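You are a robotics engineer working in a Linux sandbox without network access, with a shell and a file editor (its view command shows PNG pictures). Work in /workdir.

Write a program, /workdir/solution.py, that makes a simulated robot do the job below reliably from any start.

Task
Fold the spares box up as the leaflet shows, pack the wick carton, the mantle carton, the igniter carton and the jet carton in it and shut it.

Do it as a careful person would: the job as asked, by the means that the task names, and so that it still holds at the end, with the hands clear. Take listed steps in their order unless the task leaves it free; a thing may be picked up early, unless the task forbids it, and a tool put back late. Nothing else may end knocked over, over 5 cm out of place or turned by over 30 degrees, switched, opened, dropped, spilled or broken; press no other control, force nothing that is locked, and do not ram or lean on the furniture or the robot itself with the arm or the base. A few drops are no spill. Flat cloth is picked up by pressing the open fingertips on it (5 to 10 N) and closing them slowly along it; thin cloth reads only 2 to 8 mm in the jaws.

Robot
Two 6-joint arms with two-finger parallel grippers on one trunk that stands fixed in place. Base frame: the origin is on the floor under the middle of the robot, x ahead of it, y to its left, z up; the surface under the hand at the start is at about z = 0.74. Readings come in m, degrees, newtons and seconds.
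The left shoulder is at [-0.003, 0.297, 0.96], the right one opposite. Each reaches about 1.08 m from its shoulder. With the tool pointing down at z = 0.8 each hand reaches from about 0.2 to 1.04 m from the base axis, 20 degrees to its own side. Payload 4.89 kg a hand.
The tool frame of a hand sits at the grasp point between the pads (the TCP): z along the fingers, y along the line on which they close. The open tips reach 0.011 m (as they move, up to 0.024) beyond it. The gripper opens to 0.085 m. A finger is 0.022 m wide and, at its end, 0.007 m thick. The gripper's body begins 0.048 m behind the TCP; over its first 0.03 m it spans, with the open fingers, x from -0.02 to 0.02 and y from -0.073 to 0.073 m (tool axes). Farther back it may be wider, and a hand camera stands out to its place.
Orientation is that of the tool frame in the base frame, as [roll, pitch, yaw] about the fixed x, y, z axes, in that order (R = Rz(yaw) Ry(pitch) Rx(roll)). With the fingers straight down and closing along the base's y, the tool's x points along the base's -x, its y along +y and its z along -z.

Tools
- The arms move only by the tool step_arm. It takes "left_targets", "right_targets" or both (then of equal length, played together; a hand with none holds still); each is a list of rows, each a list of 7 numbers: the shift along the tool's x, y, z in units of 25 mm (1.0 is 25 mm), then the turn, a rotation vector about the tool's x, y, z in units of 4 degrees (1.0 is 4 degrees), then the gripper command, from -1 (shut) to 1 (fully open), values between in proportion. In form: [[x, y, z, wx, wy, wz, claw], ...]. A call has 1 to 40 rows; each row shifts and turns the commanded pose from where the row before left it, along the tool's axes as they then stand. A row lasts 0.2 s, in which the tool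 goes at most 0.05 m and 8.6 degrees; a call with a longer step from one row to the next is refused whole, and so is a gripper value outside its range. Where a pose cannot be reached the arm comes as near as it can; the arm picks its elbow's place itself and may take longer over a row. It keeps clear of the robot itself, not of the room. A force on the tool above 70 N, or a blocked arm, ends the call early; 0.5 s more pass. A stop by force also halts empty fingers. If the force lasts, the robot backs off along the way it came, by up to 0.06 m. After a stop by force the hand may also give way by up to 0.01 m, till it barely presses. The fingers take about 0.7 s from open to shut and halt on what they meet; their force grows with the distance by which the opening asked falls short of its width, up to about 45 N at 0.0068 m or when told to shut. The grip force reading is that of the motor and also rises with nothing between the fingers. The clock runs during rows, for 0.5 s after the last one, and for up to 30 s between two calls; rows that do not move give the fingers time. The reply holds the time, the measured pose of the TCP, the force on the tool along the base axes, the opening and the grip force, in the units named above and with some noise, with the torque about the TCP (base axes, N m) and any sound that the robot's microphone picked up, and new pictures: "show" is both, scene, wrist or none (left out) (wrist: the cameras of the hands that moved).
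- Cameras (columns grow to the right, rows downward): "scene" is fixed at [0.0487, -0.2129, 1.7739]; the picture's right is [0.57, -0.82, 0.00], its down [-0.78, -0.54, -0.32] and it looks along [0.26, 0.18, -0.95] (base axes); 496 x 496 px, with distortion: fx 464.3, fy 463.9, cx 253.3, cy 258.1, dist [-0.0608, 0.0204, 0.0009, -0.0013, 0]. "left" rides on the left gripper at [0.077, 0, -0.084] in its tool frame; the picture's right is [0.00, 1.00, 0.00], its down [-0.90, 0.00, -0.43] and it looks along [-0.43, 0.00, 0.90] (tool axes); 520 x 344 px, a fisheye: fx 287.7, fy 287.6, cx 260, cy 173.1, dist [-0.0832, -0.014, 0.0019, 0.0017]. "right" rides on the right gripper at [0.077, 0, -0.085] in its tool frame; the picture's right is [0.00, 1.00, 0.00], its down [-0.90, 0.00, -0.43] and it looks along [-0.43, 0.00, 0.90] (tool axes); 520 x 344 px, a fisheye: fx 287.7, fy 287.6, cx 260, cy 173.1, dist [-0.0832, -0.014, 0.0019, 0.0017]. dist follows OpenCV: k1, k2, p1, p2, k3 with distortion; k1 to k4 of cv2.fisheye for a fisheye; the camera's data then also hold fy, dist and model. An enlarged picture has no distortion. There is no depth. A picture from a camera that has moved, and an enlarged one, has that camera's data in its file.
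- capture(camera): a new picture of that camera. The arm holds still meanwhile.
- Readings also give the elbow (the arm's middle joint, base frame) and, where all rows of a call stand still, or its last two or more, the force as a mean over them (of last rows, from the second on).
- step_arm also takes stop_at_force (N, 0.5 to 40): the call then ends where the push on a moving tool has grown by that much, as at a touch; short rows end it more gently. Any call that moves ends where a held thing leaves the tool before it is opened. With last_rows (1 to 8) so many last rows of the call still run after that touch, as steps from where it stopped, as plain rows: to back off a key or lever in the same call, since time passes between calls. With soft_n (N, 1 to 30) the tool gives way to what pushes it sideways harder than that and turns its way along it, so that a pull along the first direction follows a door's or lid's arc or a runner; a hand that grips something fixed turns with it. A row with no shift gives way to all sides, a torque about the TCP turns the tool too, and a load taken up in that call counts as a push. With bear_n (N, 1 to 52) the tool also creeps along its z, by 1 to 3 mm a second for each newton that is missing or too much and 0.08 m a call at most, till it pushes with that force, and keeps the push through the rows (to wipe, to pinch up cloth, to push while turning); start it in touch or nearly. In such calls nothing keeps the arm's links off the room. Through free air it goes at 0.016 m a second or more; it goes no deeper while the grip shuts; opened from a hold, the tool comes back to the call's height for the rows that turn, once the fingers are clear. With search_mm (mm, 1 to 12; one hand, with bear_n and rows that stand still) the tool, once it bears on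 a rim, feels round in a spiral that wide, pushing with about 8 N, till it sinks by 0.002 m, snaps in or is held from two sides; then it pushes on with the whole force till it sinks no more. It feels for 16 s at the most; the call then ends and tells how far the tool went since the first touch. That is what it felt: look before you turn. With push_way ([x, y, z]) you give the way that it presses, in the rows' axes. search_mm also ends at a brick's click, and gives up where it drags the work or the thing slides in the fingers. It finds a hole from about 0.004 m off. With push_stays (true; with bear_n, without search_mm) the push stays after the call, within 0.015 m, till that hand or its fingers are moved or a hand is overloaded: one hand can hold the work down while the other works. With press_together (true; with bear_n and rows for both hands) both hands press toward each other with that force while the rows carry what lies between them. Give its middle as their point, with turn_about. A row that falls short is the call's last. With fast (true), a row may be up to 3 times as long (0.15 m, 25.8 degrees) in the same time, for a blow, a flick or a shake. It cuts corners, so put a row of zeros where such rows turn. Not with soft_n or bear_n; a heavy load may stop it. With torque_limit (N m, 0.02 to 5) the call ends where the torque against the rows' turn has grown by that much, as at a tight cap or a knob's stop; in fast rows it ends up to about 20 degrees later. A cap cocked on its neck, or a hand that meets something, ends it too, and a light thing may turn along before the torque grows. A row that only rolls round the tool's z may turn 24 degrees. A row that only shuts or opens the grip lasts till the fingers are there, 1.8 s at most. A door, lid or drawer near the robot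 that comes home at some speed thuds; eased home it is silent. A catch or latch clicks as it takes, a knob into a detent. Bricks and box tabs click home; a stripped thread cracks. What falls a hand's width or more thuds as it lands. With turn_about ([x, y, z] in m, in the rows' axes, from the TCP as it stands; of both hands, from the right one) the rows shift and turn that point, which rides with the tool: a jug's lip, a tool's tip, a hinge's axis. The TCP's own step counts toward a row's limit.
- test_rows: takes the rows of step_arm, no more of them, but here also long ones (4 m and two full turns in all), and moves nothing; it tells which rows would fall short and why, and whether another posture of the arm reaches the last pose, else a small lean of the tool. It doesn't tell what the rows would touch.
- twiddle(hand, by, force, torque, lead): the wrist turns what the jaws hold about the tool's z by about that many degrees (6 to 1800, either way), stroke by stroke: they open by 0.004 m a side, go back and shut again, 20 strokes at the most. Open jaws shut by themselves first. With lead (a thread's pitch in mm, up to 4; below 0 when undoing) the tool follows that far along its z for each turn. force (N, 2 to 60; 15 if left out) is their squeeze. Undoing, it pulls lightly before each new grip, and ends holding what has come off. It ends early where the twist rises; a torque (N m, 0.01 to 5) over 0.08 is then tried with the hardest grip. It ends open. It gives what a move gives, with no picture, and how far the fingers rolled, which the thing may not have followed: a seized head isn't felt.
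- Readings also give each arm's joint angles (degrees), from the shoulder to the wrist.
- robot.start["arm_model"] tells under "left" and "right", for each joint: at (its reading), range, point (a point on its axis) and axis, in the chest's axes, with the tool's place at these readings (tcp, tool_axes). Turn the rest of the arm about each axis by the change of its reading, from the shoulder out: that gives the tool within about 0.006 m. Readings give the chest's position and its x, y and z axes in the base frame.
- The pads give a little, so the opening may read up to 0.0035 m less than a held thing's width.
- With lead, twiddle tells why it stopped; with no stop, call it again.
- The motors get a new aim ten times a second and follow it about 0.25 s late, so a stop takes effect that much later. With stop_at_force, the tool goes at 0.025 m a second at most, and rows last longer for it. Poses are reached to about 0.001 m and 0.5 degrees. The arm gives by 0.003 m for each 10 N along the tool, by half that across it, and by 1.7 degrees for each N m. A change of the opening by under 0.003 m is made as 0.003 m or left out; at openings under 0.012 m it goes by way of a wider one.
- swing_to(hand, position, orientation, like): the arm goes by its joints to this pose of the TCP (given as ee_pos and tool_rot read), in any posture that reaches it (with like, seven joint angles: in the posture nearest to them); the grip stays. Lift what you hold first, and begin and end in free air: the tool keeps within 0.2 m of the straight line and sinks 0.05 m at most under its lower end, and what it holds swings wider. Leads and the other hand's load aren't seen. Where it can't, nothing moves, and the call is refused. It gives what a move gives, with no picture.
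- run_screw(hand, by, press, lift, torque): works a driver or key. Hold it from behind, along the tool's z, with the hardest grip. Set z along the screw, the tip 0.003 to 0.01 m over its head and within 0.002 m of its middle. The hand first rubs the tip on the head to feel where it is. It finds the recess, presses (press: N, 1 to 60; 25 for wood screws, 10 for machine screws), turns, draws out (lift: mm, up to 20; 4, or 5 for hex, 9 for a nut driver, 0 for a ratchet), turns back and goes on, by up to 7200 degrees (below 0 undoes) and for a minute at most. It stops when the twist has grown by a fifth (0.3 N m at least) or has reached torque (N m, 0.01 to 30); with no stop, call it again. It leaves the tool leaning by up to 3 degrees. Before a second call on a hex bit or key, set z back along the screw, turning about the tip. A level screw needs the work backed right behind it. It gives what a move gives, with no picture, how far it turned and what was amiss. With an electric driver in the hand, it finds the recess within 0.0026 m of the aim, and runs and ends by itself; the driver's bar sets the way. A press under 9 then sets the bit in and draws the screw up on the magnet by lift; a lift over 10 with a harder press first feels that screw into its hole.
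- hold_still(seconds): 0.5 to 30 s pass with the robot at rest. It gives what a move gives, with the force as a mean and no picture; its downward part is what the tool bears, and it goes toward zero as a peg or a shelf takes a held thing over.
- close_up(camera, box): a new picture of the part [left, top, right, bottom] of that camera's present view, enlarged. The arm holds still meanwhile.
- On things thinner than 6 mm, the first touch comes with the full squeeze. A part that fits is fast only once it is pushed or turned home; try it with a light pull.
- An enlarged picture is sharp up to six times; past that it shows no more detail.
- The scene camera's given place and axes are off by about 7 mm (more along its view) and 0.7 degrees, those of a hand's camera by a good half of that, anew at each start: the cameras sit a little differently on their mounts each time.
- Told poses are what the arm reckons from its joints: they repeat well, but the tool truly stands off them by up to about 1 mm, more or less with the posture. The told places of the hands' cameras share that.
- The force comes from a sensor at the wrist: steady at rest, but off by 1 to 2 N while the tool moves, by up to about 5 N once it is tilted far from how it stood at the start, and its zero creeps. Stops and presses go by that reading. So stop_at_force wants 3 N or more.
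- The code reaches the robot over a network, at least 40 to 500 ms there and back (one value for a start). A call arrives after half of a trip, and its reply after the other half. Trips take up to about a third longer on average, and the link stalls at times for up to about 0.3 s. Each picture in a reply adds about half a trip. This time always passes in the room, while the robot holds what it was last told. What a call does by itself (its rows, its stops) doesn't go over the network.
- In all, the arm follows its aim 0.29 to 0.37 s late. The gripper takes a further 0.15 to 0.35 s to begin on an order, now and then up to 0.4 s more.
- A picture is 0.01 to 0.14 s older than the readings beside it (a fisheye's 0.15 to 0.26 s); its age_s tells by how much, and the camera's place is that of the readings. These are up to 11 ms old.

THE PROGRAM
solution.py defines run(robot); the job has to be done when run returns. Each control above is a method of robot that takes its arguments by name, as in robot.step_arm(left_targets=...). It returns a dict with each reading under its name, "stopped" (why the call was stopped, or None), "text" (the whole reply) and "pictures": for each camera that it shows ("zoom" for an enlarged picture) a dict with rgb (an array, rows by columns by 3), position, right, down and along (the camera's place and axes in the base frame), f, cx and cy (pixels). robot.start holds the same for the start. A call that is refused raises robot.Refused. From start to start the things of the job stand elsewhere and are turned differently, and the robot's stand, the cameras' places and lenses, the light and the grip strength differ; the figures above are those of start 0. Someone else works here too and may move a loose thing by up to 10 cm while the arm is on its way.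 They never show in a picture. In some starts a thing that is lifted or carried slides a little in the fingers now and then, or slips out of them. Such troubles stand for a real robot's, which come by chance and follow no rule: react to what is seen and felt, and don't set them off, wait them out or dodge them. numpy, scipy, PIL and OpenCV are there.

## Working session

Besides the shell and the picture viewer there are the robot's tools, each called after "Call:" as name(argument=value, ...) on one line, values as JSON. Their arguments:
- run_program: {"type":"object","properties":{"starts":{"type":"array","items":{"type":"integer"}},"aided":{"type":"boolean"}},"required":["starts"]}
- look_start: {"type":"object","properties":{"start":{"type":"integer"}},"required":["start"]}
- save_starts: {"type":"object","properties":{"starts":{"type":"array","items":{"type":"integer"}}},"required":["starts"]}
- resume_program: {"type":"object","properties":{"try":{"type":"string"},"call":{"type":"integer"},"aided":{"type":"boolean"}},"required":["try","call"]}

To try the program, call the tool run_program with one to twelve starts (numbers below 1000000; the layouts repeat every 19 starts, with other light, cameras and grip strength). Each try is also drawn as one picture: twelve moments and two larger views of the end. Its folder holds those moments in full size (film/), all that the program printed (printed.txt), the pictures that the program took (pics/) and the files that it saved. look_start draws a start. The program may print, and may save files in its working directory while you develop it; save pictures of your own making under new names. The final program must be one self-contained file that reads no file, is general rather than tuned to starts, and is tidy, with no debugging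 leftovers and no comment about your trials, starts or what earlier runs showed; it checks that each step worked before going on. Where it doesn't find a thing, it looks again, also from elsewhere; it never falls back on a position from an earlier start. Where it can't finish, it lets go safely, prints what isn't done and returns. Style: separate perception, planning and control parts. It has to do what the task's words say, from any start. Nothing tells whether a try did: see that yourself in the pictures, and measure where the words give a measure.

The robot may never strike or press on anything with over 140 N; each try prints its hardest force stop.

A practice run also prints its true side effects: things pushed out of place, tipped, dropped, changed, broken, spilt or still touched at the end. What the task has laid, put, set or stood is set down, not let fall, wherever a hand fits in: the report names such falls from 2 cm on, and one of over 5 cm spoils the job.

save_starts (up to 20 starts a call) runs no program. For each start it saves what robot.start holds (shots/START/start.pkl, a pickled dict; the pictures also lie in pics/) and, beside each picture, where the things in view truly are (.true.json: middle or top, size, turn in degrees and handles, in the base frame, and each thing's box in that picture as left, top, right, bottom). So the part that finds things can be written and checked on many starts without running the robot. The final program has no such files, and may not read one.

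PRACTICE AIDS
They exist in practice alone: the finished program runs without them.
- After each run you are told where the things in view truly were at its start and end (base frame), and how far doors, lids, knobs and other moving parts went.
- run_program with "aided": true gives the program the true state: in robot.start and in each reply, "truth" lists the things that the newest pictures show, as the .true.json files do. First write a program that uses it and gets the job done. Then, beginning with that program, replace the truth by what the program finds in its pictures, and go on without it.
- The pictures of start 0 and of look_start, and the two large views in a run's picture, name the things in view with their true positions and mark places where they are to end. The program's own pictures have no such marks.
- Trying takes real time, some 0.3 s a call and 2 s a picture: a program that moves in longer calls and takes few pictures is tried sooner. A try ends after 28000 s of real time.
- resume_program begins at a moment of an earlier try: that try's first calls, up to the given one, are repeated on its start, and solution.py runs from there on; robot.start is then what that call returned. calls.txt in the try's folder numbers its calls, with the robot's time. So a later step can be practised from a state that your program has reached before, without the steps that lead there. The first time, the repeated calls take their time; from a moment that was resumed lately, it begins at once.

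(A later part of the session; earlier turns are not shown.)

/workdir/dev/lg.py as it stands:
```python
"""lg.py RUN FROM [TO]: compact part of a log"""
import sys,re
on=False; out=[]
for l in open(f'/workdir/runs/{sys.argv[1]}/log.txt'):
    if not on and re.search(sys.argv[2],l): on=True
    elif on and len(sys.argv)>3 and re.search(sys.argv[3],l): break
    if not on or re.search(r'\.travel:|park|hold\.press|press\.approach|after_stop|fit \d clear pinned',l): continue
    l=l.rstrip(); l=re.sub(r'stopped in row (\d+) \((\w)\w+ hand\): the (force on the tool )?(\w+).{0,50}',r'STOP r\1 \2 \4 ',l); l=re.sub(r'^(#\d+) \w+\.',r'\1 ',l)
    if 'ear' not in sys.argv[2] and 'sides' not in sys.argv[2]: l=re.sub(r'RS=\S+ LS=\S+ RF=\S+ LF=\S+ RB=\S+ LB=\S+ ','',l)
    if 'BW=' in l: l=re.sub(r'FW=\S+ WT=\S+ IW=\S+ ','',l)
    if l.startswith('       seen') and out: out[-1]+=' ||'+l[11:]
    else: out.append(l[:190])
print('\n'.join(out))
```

View /workdir/v/m.png

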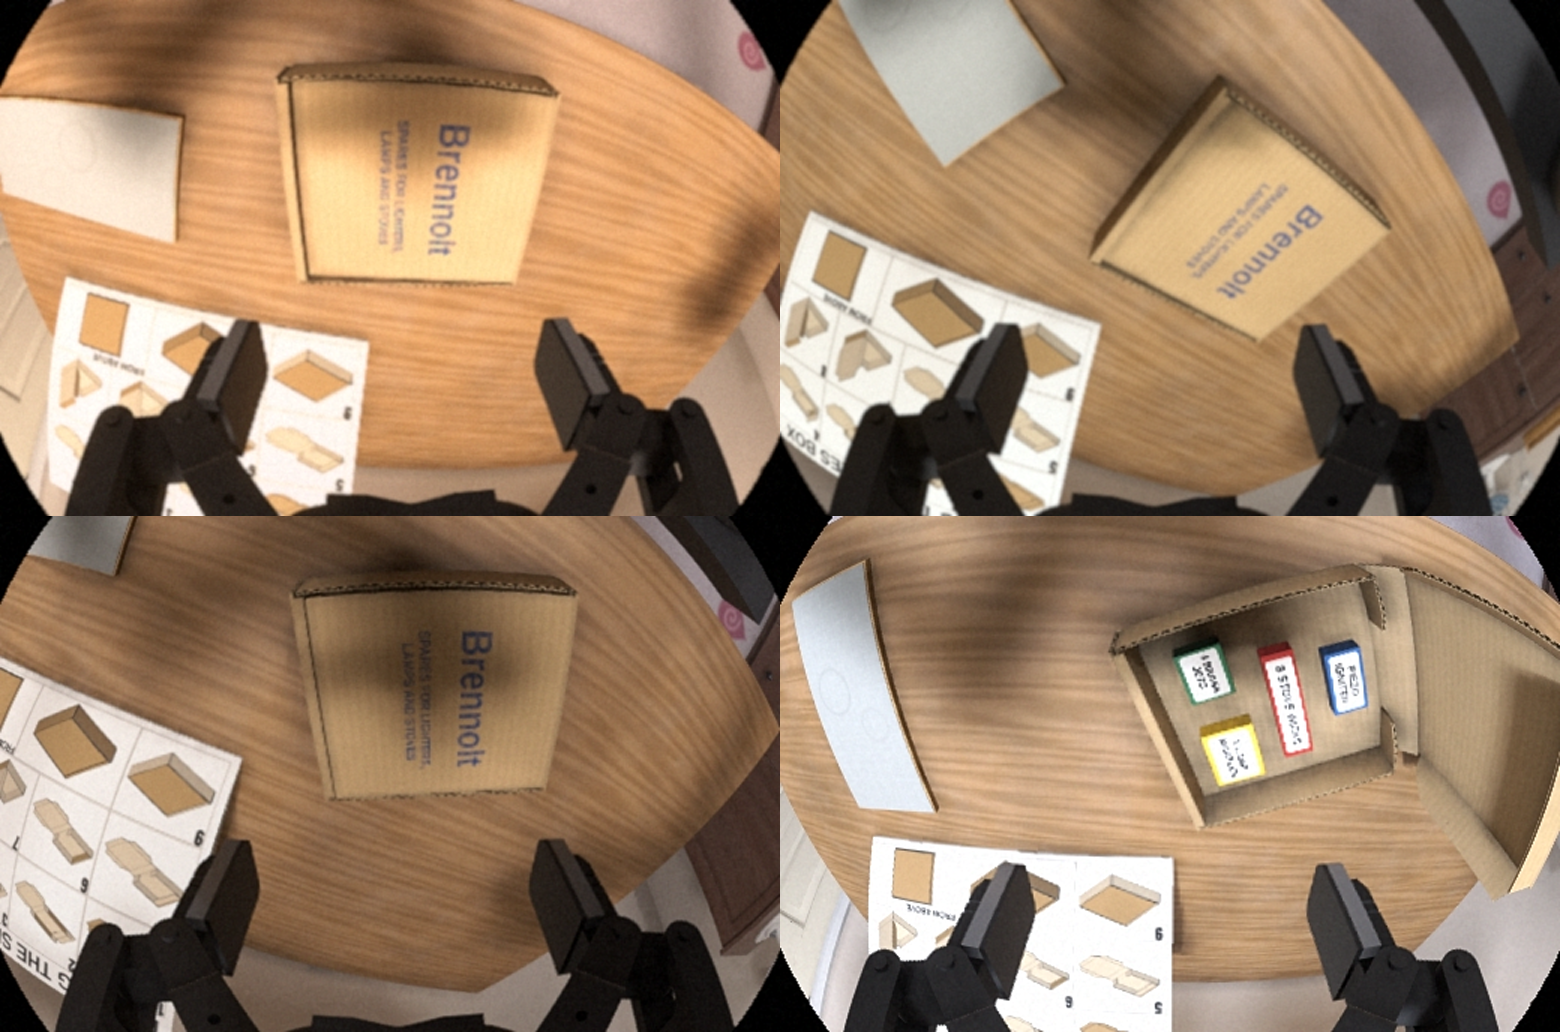

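```bash
cd /workdir; python dev/lg.py 047_start12 'tuck_wings:457' | cut -c1-200 | head -22; python dev/lg.py 047_start18 'tuck_wings:457' '!!!' | cut -c1-200 | sed -n 3,22p; python dev/lg.py 047_start16 'fold the sides' 'fold the ears' | grep -E 'PLACE|WAY|!!!|SEEN' | cut -c1-170
```

```text
#298 tuck_wings:457 L[17] p=(60.5,-19.3,183.6) F=(8.6,-1.1,1.3) g=74.9/5 R[17] p=(-98.6,-15.1,166.3) F=(-9.6,0.9,-0.9) g=0.0/32 || (0.3952,0.0711,-6.7) BW=90 LID=36 FL=101 LW=96 RW=101
#299 tuck_wings:457 L[17] p=(58.7,-53.1,137.3) F=(5.9,-3.0,3.4) g=74.5/5 R[17] p=(-97.9,-46.5,120.8) F=(-7.5,1.4,-0.8) g=0.0/33 || (0.3972,0.0741,-7.2) BW=83 LID=63 FL=101 LW=94 RW=103
#300 tuck_wings:457 L[10] p=(74.1,-53.4,136.0) F=(-0.6,-1.3,0.7) g=72.2/0 R[10] p=(-114.5,-47.0,121.9) F=(0.0,-0.3,0.1) g=0.0/32 STOP r6 l held  || (0.3961,0.0759,-7.1) BW=83 LID=64 FL=101 LW=86 RW=86
#301 tuck_wings:457 L[6] p=(87.3,-52.8,137.1) F=(-0.3,-0.9,0.4) g=72.2/0 R[6] p=(-125.0,-47.1,123.0) F=(0.5,-0.3,-0.3) g=0.0/32 || (0.3966,0.0761,-6.9) BW=83 LID=64 FL=101 LW=86 RW=86
#302 tuck_wings:460 R[5] p=(-163.7,-47.2,172.6) F=(0.1,0.1,-0.5) g=0.0/32 || (0.3966,0.0762,-6.9) BW=83 LID=64 FL=101 LW=86 RW=86
#304 shut:423 L[2] p=(88.0,-40.4,116.9) F=(-0.7,-2.1,2.7) g=72.5/1 || (0.3945,0.0974,-2.8) BW=85 LID=69 FL=101 LW=86 RW=86
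#305 shut:423 L[2] p=(87.6,-45.4,106.1) F=(-0.6,-1.5,1.9) g=72.2/2 || (0.3943,0.0977,-2.9) BW=85 LID=72 FL=101 LW=86 RW=86
#306 shut:423 L[2] p=(87.7,-49.7,95.3) F=(0.9,-1.3,1.3) g=72.2/0 || (0.3940,0.0982,-2.9) BW=86 LID=75 FL=101 LW=87 RW=87
#307 shut:423 L[2] p=(87.5,-53.4,83.9) F=(-0.6,-1.5,0.5) g=72.2/1 || (0.3935,0.0991,-2.7) BW=88 LID=77 FL=101 LW=87 RW=87
#308 shut:423 L[2] p=(87.8,-57.1,72.9) F=(0.7,-1.3,1.6) g=72.2/1 || (0.3936,0.0991,-2.8) BW=89 LID=79 FL=101 LW=87 RW=87
#309 shut:423 L[2] p=(87.9,-58.8,61.0) F=(-0.2,-1.6,1.9) g=72.2/1 || (0.3936,0.0998,-2.6) BW=90 LID=82 FL=101 LW=87 RW=87
#310 shut:423 L[2] p=(88.1,-59.7,49.9) F=(0.4,-2.0,1.6) g=72.2/0 || (0.3938,0.1001,-2.5) BW=91 LID=85 FL=101 LW=87 RW=87
#311 shut:423 L[2] p=(87.6,-60.2,38.3) F=(-0.6,-1.5,2.2) g=72.2/1 || (0.3937,0.1007,-2.6) BW=91 LID=89 FL=101 LW=87 RW=87
#312 shut:423 L[2] p=(89.0,-60.1,37.3) F=(1.0,-1.4,3.2) g=72.2/1 STOP r2 l changed  || (0.3940,0.1005,-2.4) BW=91 LID=89 FL=101 LW=87 RW=87
#314 lift_off:123 L[7] p=(87.7,-59.9,116.5) F=(-0.3,-1.4,0.0) g=72.2/0 || (0.3939,0.1005,-2.4) BW=90 LID=89 FL=101 LW=87 RW=87
     SEEN (0.3930,0.1008,-3.1) BW=91 LID=85 FL=106 LW=90 RW=90 gap=8.3 moved (-5.7,34.5,2.8) ERR (-1.0,0.3,-0.7) RB:90 LID:89 FL:101
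=== end (call 318, clock 897, real 1324)
#339 tuck_wings:457 L[3] p=(59.9,-52.3,137.8) F=(7.7,2.2,3.0) g=72.9/4 R[3] p=(-97.1,-47.0,122.5) F=(-8.0,-1.9,0.0) g=0.0/31 || (0.4961,0.1711,6.5) BW=90 LID=57 FL=101 LW=96 RW=100
#340 tuck_wings:457 L[10] p=(85.8,-52.8,136.5) F=(0.5,1.2,1.2) g=71.8/0 R[10] p=(-124.3,-46.8,123.3) F=(0.8,0.3,0.2) g=0.0/31 || (0.4975,0.1707,7.3) BW=91 LID=57 FL=101 LW=86 RW=86
#341 tuck_wings:460 R[5] p=(-162.3,-46.9,173.0) F=(0.3,-0.2,-0.7) g=0.0/31 || (0.4975,0.1707,7.3) BW=91 LID=57 FL=101 LW=86 RW=86
#343 shut:423 L[2] p=(85.2,-40.0,115.3) F=(0.6,1.0,1.4) g=72.2/0 || (0.4944,0.1790,8.7) BW=90 LID=64 FL=101 LW=86 RW=86
#344 shut:423 L[2] p=(85.4,-45.0,105.3) F=(0.3,1.5,2.2) g=72.2/1 || (0.4944,0.1789,8.6) BW=91 LID=67 FL=101 LW=86 RW=86
#345 shut:423 L[2] p=(85.4,-50.2,94.4) F=(0.1,1.7,1.8) g=72.2/0 || (0.4948,0.1784,8.4) BW=91 LID=71 FL=101 LW=86 RW=87
#346 shut:423 L[2] p=(85.1,-53.7,83.4) F=(0.8,2.0,2.1) g=72.2/0 || (0.4949,0.1783,8.4) BW=91 LID=75 FL=101 LW=87 RW=87
#347 shut:423 L[2] p=(85.0,-56.7,71.9) F=(1.0,1.5,1.9) g=72.2/0 || (0.4948,0.1784,8.4) BW=91 LID=79 FL=105 LW=87 RW=87
#348 shut:423 L[2] p=(84.9,-58.6,60.6) F=(0.9,1.1,1.6) g=72.2/0 || (0.4948,0.1783,8.4) BW=91 LID=82 FL=105 LW=87 RW=87
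#349 shut:423 L[2] p=(85.2,-59.9,48.6) F=(0.3,0.7,2.0) g=72.2/1 || (0.4948,0.1784,8.4) BW=91 LID=86 FL=105 LW=87 RW=87
#350 shut:423 L[2] p=(85.3,-60.2,37.3) F=(0.8,0.6,3.6) g=72.2/1 || (0.4948,0.1784,8.4) BW=91 LID=89 FL=105 LW=87 RW=87
#351 shut:423 L[2] p=(87.0,-60.1,32.1) F=(0.2,0.9,4.5) g=72.2/0 STOP r2 l changed  || (0.4955,0.1783,8.6) BW=91 LID=92 FL=105 LW=87 RW=87
#353 lift_off:123 L[7] p=(86.5,-60.1,111.4) F=(0.8,1.1,0.7) g=71.8/0 || (0.4955,0.1783,8.6) BW=91 LID=92 FL=101 LW=87 RW=87
     SEEN (0.4939,0.1793,8.7) BW=98 LID=77 FL=105 LW=90 RW=90 gap=14.7 moved (1.6,16.7,-1.9) ERR (-1.4,1.3,0.1) RB:90 BW:91 LID:92 FL:101 RW:87
   WAY 6 room 19
     SEEN (0.3655,0.1972,4.9)  moved (0.2,0.6,0.1) ERR (0.1,1.1,0.1)
     SEEN (0.3641,0.1968,5.0) RS=111 RF=-41 RB=-42 moved (0.3,-0.3,0.1) ERR (-0.8,0.7,-0.1) RS:94
   WAY 9 room -10
!!! Trouble with 'fold the sides up': no room to work on the left side @ ['fold_sides:270', 'prepare:216', 'choose_way:211']
     SEEN (0.3649,0.1965,5.1) RS=111 RF=-41 RB=-42 moved (0.8,-0.4,0.1) ERR (0.0,0.2,0.0) RS:94
   WAY 9 room -9
!!! Trouble with 'fold the sides up': no room to work on the left side @ ['fold_sides:270', 'prepare:216', 'choose_way:211']
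     SEEN (0.3647,0.1964,5.1) RS=111 RF=-42 RB=-42 moved (-0.2,-0.1,-0.0) ERR (-0.2,0.1,0.0) RS:94
   WAY 9 room -9
!!! Trouble with 'fold the sides up': no room to work on the left side @ ['fold_sides:270', 'prepare:216', 'choose_way:211']
     SEEN (0.3648,0.1964,5.0) RS=110 RF=-41 RB=-44 moved (0.1,-0.0,-0.1) ERR (-0.1,0.1,-0.1) RS:94
   PLACE left side (479.7,247.5) -14.4 room 26 9s
   WAY 0 room 40
     SEEN (0.3656,0.1967,5.2) RS=96 RF=-41 RB=-44 moved (0.8,0.2,0.2) ERR (0.7,0.3,0.1)
     SEEN (0.4804,0.2476,-14.2) RS=88 RF=-42 RB=-44 moved (0.6,0.2,0.2) ERR (0.0,0.9,0.1)
   WAY 0 room 27
     SEEN (0.4804,0.2473,-14.3) RS=88 RF=-43 RB=-44 moved (0.1,-0.3,-0.1) ERR (0.2,0.5,0.0)
     SEEN (0.4825,0.2468,-14.0) RS=88 LS=92 RF=-43 LF=-41 RB=-45 LB=-41 moved (0.7,0.0,0.3) ERR (0.1,-0.2,-0.0) RB:-42
```

```bash
cd /workdir; python dev/lg.py 047_start15 'pack the jet' 'shut the' | cut -c1-170; python dev/lg.py 047_start3 'pack the ign' 'pack the jet' | cut -c1-170; grep -h CLOSE runs/047*/log.txt | awk '{print $2,$3,$5,$7,$9,$11}' | sort | awk '{printf "%s | ", $0; if(NR%2==0) print ""}'
```

```text
=== pack the jet carton (call 305, clock 858, real 1174)
     CARTON jet (-87.7,-290.9) top 0.028 score 0.26 white 1.00 moved (-7.5,-7.3,-5.2) ERR (2.5,1.2,0.1)
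   TRANSFER right span 0.036 open 0.056 spot (-40.0,-42.0)
     CLOSE jet True score 0.30 white 1.00 moved (-0.5,0.0,-0.3) ERR (3.1,1.2,-0.3)
#310 approach:100 R[5] p=(-87.4,-291.1,34.6) F=(-1.1,-1.5,1.2) g=56.4/0
#311 grip:95 R[5] p=(-87.4,-291.1,34.7) F=(-0.8,-1.6,1.4) g=35.6/9
#312 carry:131 R[16] p=(-39.5,-41.8,73.6) F=(-0.5,-1.8,0.2) g=35.6/12
#313 carry:132 R[7] p=(-39.5,-42.0,65.9) F=(-1.0,-1.5,2.6) g=35.6/12 STOP r2 r changed 
#314 carry:131 R[15] p=(-87.7,-290.8,74.2) F=(-1.1,-1.4,0.5) g=35.6/12
#315 carry:132 R[6] p=(-87.7,-290.7,46.1) F=(-0.8,-1.7,1.2) g=35.6/11 STOP r4 r changed 
#316 grip:95 R[5] p=(-87.8,-290.6,46.3) F=(-0.7,-1.7,1.7) g=42.8/0
#317 lift_off:123 R[6] p=(-87.6,-290.9,99.7) F=(-1.2,-1.9,0.7) g=42.8/0
     SEEN (0.4373,0.2508,1.9) BW=30 LID=2 FL=106 LW=51 RW=55 moved (15.9,73.0,-3.7) ERR (-1.3,-0.4,-0.1) LID:-1 FL:100 RW:51
     CARTON jet (-79.7,-370.3) top 0.028 score 0.26 white 1.00 moved (-7.4,-7.4,-6.5) ERR (2.1,0.9,0.3)
!!! Trouble with 'pack the jet carton': the jet carton does not lie right in the tray @ ['pack:415']
     SEEN (0.4392,0.2509,2.3) BW=30 LID=3 FL=107 LW=52 RW=56 moved (1.9,-0.0,0.4) ERR (0.6,-0.2,0.4) LID:-1 FL:100 RW:51
   PLACE lid (435.9,239.4) 11.6 room 25 3s
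   WAY 0 room 56
     SEEN (0.4391,0.2512,2.1) BW=29 LID=4 FL=108 LW=52 RW=57 moved (-0.1,0.3,-0.2) ERR (0.5,0.3,0.2) LID:-1 FL:100 RW:51
#327 approach:100 R[5] p=(-91.4,-0.2,30.8) F=(-0.8,-1.4,1.2) g=36.4/0
#328 grip:95 R[5] p=(-91.5,-0.2,30.9) F=(-1.1,-1.7,0.8) g=2.8/21
#329 slide:195 R[17] p=(-94.1,-26.6,33.5) F=(-1.2,-0.9,3.1) g=2.8/21
#330 grip:95 R[5] p=(-91.4,-0.9,33.9) F=(-1.1,-1.4,0.9) g=30.0/0
#331 lift_off:123 R[7] p=(-91.7,-1.1,100.5) F=(-1.2,-1.5,0.5) g=30.0/0
     SEEN (0.4360,0.2421,11.5) BW=28 LID=5 FL=108 LW=51 RW=57 moved (0.7,2.7,-0.2) ERR (0.1,0.8,0.1) LID:-2 FL:100 RW:51
     CARTON jet (-137.6,-343.5) top 0.028 score 0.26 white 1.00 moved (-7.0,-6.2,-2.3) ERR (2.2,0.8,-0.1)
   TRANSFER right span 0.036 open 0.056 spot (-40.0,-42.0)
     CLOSE jet True score 0.29 white 1.00 moved (-0.7,-0.1,1.1) ERR (2.9,0.9,1.0)
#338 approach:100 R[5] p=(-137.7,-343.4,35.3) F=(-0.9,-0.9,1.0) g=56.0/0
#339 grip:95 R[5] p=(-137.8,-343.4,35.4) F=(-0.6,-1.3,1.1) g=35.6/10
#340 carry:131 R[18] p=(-39.9,-41.9,73.3) F=(-0.6,-2.0,1.3) g=35.6/10
#341 carry:132 R[7] p=(-40.0,-42.5,27.7) F=(-0.8,-1.5,2.0) g=35.6/10
#342 grip:95 R[5] p=(-39.7,-42.5,26.5) F=(-0.8,-1.8,1.4) g=43.2/0
#343 lift_off:123 R[7] p=(-39.4,-42.7,99.3) F=(-0.7,-1.5,0.9) g=43.2/0
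     SEEN (0.4366,0.2419,11.5) BW=28 LID=6 FL=109 LW=51 RW=58 moved (0.5,-0.3,0.1) ERR (0.6,0.6,0.2) LID:-2 FL:100 RW:51
     CARTON jet (-39.7,-43.3) top 0.02 score 0.24 white 1.00 moved (-0.5,-0.8,0.4) ERR (1.0,2.3,-0.6)
=== pack the igniter carton (call 299, clock 844, real 1162)
     CARTON igniter (-56.9,-370.2) top 0.028 score 0.26 white 1.00 moved (4.2,-8.3,-1.7) ERR (-1.1,0.3,0.2)
   TRANSFER right span 0.032 open 0.044 spot (-0.0,63.0)
     CLOSE igniter True score 0.28 white 1.00 moved (-0.1,0.4,0.2) ERR (-1.2,0.7,0.4)
#304 approach:100 R[5] p=(-56.3,-370.2,34.8) F=(-0.1,0.8,0.4) g=44.4/0
#305 grip:95 R[5] p=(-56.4,-370.2,34.8) F=(0.0,0.4,0.0) g=28.4/0
#306 grip:95 R[5] p=(-56.4,-370.2,34.8) F=(0.1,0.9,0.0) g=44.4/0
!!! Trouble with 'pack the igniter carton': the igniter carton was not caught between the fingers @ ['pack:404']
#307 lift_off:123 R[6] p=(-56.7,-369.6,99.9) F=(0.2,0.6,0.2) g=44.4/0
     SEEN (0.4205,0.1907,6.2) BW=27 LID=2 FL=110 LW=46 RW=56 moved (0.5,-0.1,0.1) ERR (2.5,-0.2,0.4) LB:83 BW:31 LID:-2 FL:101 LW:51 RW:51
     CARTON igniter (-22.5,-297.5) top 0.028 score 0.26 white 1.00 moved (5.2,-6.1,-0.6) ERR (-1.5,-0.3,-0.9)
   TRANSFER right span 0.032 open 0.052 spot (-0.0,63.0)
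     CLOSE igniter True score 0.28 white 1.00 moved (-0.6,0.5,0.7) ERR (-2.1,0.2,-0.2)
#314 approach:100 R[5] p=(-22.6,-298.0,36.0) F=(0.2,0.5,0.3) g=52.4/0
#315 grip:95 R[5] p=(-22.6,-298.0,36.1) F=(0.2,0.5,0.3) g=31.7/9
#316 carry:131 R[20] p=(-1.2,62.8,74.0) F=(0.0,0.1,0.1) g=31.7/10
#317 carry:132 R[7] p=(-0.7,62.3,28.2) F=(-0.5,0.3,0.1) g=31.7/10
#318 grip:95 R[5] p=(-0.7,62.3,28.2) F=(-0.6,0.5,0.4) g=38.7/0
#319 lift_off:123 R[7] p=(-1.2,62.2,100.3) F=(0.2,0.1,0.0) g=38.7/0
     fit 1 clear LOOSE
     SEEN (0.4202,0.1903,6.0) BW=27 LID=3 FL=107 LW=46 RW=57 moved (-0.4,-0.4,-0.2) ERR (2.1,-0.6,0.1) LB:83 BW:31 LID:-2 FL:101 LW:51 RW:51
     CARTON igniter (-1.0,63.7) top 0.02 score 0.21 white 1.00 moved (-0.3,0.5,0.5) ERR (-0.5,0.6,-0.6)
igniter True 0.18 1.00 (-0.9,-0.4,-0.5) (0.6,-0.3,0.5) | igniter True 0.28 1.00 (-0.1,0.4,0.2) (-1.2,0.7,0.4) | 
igniter True 0.28 1.00 (-0.6,0.5,0.7) (-2.1,0.2,-0.2) | igniter True 0.29 1.00 (-0.2,0.2,-0.9) (1.9,1.2,-0.2) | 
igniter True 0.31 1.00 (-0.0,-0.1,0.2) (0.1,1.4,-0.0) | igniter True 0.32 1.00 (0.0,-0.1,0.6) (-0.0,0.7,0.2) | 
igniter True 0.32 1.00 (0.3,0.3,0.1) (0.9,-0.8,-0.0) | igniter True 0.32 1.00 (0.5,-0.4,-0.2) (1.4,-1.4,-0.7) | 
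igniter True 0.32 1.00 (0.7,0.2,0.3) (0.8,-1.0,-0.0) | igniter True 0.33 1.00 (0.0,0.2,-0.4) (-0.2,1.2,-0.1) | 
igniter True 0.33 1.00 (0.3,0.3,-0.5) (0.7,-0.5,-0.1) | jet True 0.22 1.00 (-0.7,0.5,1.7) (1.2,-1.4,1.7) | 
jet True 0.27 1.00 (0.3,-0.1,0.4) (0.5,2.7,0.9) | jet True 0.27 1.00 (0.4,0.0,-0.1) (0.6,2.6,0.1) | 
jet True 0.27 1.00 (0.5,-0.0,-0.3) (0.6,3.0,0.1) | jet True 0.29 1.00 (-0.2,-0.2,-0.2) (-1.5,0.7,-0.1) | 
jet True 0.29 1.00 (-0.7,-0.1,1.1) (2.9,0.9,1.0) | jet True 0.29 1.00 (-0.8,0.4,0.2) (-3.0,0.4,0.5) | 
jet True 0.29 1.00 (-2.5,-0.0,0.4) (-1.0,-1.0,0.3) | jet True 0.30 1.00 (-0.1,0.4,0.6) (2.0,-1.2,0.1) | 
jet True 0.30 1.00 (-0.4,0.4,-1.2) (-0.8,-0.4,-0.7) | jet True 0.30 1.00 (-0.5,0.0,-0.3) (3.1,1.2,-0.3) | 
jet True 0.30 1.00 (-0.7,-0.1,-0.8) (-2.1,1.5,-0.6) | jet True 0.30 1.00 (-0.8,0.4,0.1) (2.6,-0.3,-1.1) | 
jet True 0.30 1.00 (-0.9,0.1,-0.2) (-1.1,0.3,-0.2) | jet True 0.30 1.00 (-1.1,-0.3,0.6) (2.9,-0.3,-0.3) | 
jet True 0.31 1.00 (1.1,-0.4,0.4) (-1.3,1.4,0.4) | mantle True 0.30 0.86 (-0.8,0.4,0.4) (-0.4,-1.4,1.6) | 
mantle True 0.30 0.91 (0.0,0.1,0.2) (-0.8,0.2,0.9) | mantle True 0.30 0.91 (0.0,1.2,-0.3) (0.6,2.3,-0.4) | 
mantle True 0.31 0.88 (0.4,-0.4,-0.0) (0.8,0.4,0.3) | mantle True 0.31 0.93 (0.0,0.5,0.3) (0.3,1.7,-0.1) | 
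mantle True 0.33 0.89 (-0.3,-0.1,-0.3) (1.2,-1.2,-0.4) | mantle True 0.33 0.94 (0.4,0.5,-0.2) (1.4,-0.5,-0.6) | 
mantle True 0.34 0.86 (-0.3,0.7,0.3) (0.6,-1.3,0.3) | mantle True 0.34 0.93 (-0.6,-1.2,-0.3) (0.3,0.1,-0.6) | 
mantle True 0.34 0.94 (-0.1,-0.0,-1.2) (0.3,-1.6,-0.4) | wick True 0.35 0.88 (-0.2,0.2,-0.1) (-0.8,-0.5,0.2) | 
wick True 0.35 0.90 (-1.1,0.5,-0.5) (-0.6,-1.3,0.6) | wick True 0.35 0.90 (-1.8,0.1,0.0) (-0.4,1.2,0.1) | 
wick True 0.36 0.65 (-1.3,0.8,-0.1) (-0.6,1.4,-0.0) | wick True 0.36 0.90 (-0.2,0.3,-0.1) (0.8,-0.4,0.2) | 
wick True 0.36 0.92 (-0.1,-0.2,-0.0) (1.7,0.5,0.1) | wick True 0.37 0.88 (0.0,-0.0,0.3) (-1.0,0.7,-0.2) | 
wick True 0.37 0.89 (-1.4,0.2,-0.0) (1.3,-1.2,0.2) | wick True 0.37 0.90 (-0.1,-0.1,-0.0) (1.0,0.0,-0.4) | 
wick True 0.37 0.92 (-0.2,0.2,0.1) (0.4,-1.5,-0.4) | wick True 0.37 0.92 (0.2,-0.4,-0.3) (1.0,0.8,-0.6) | 
```

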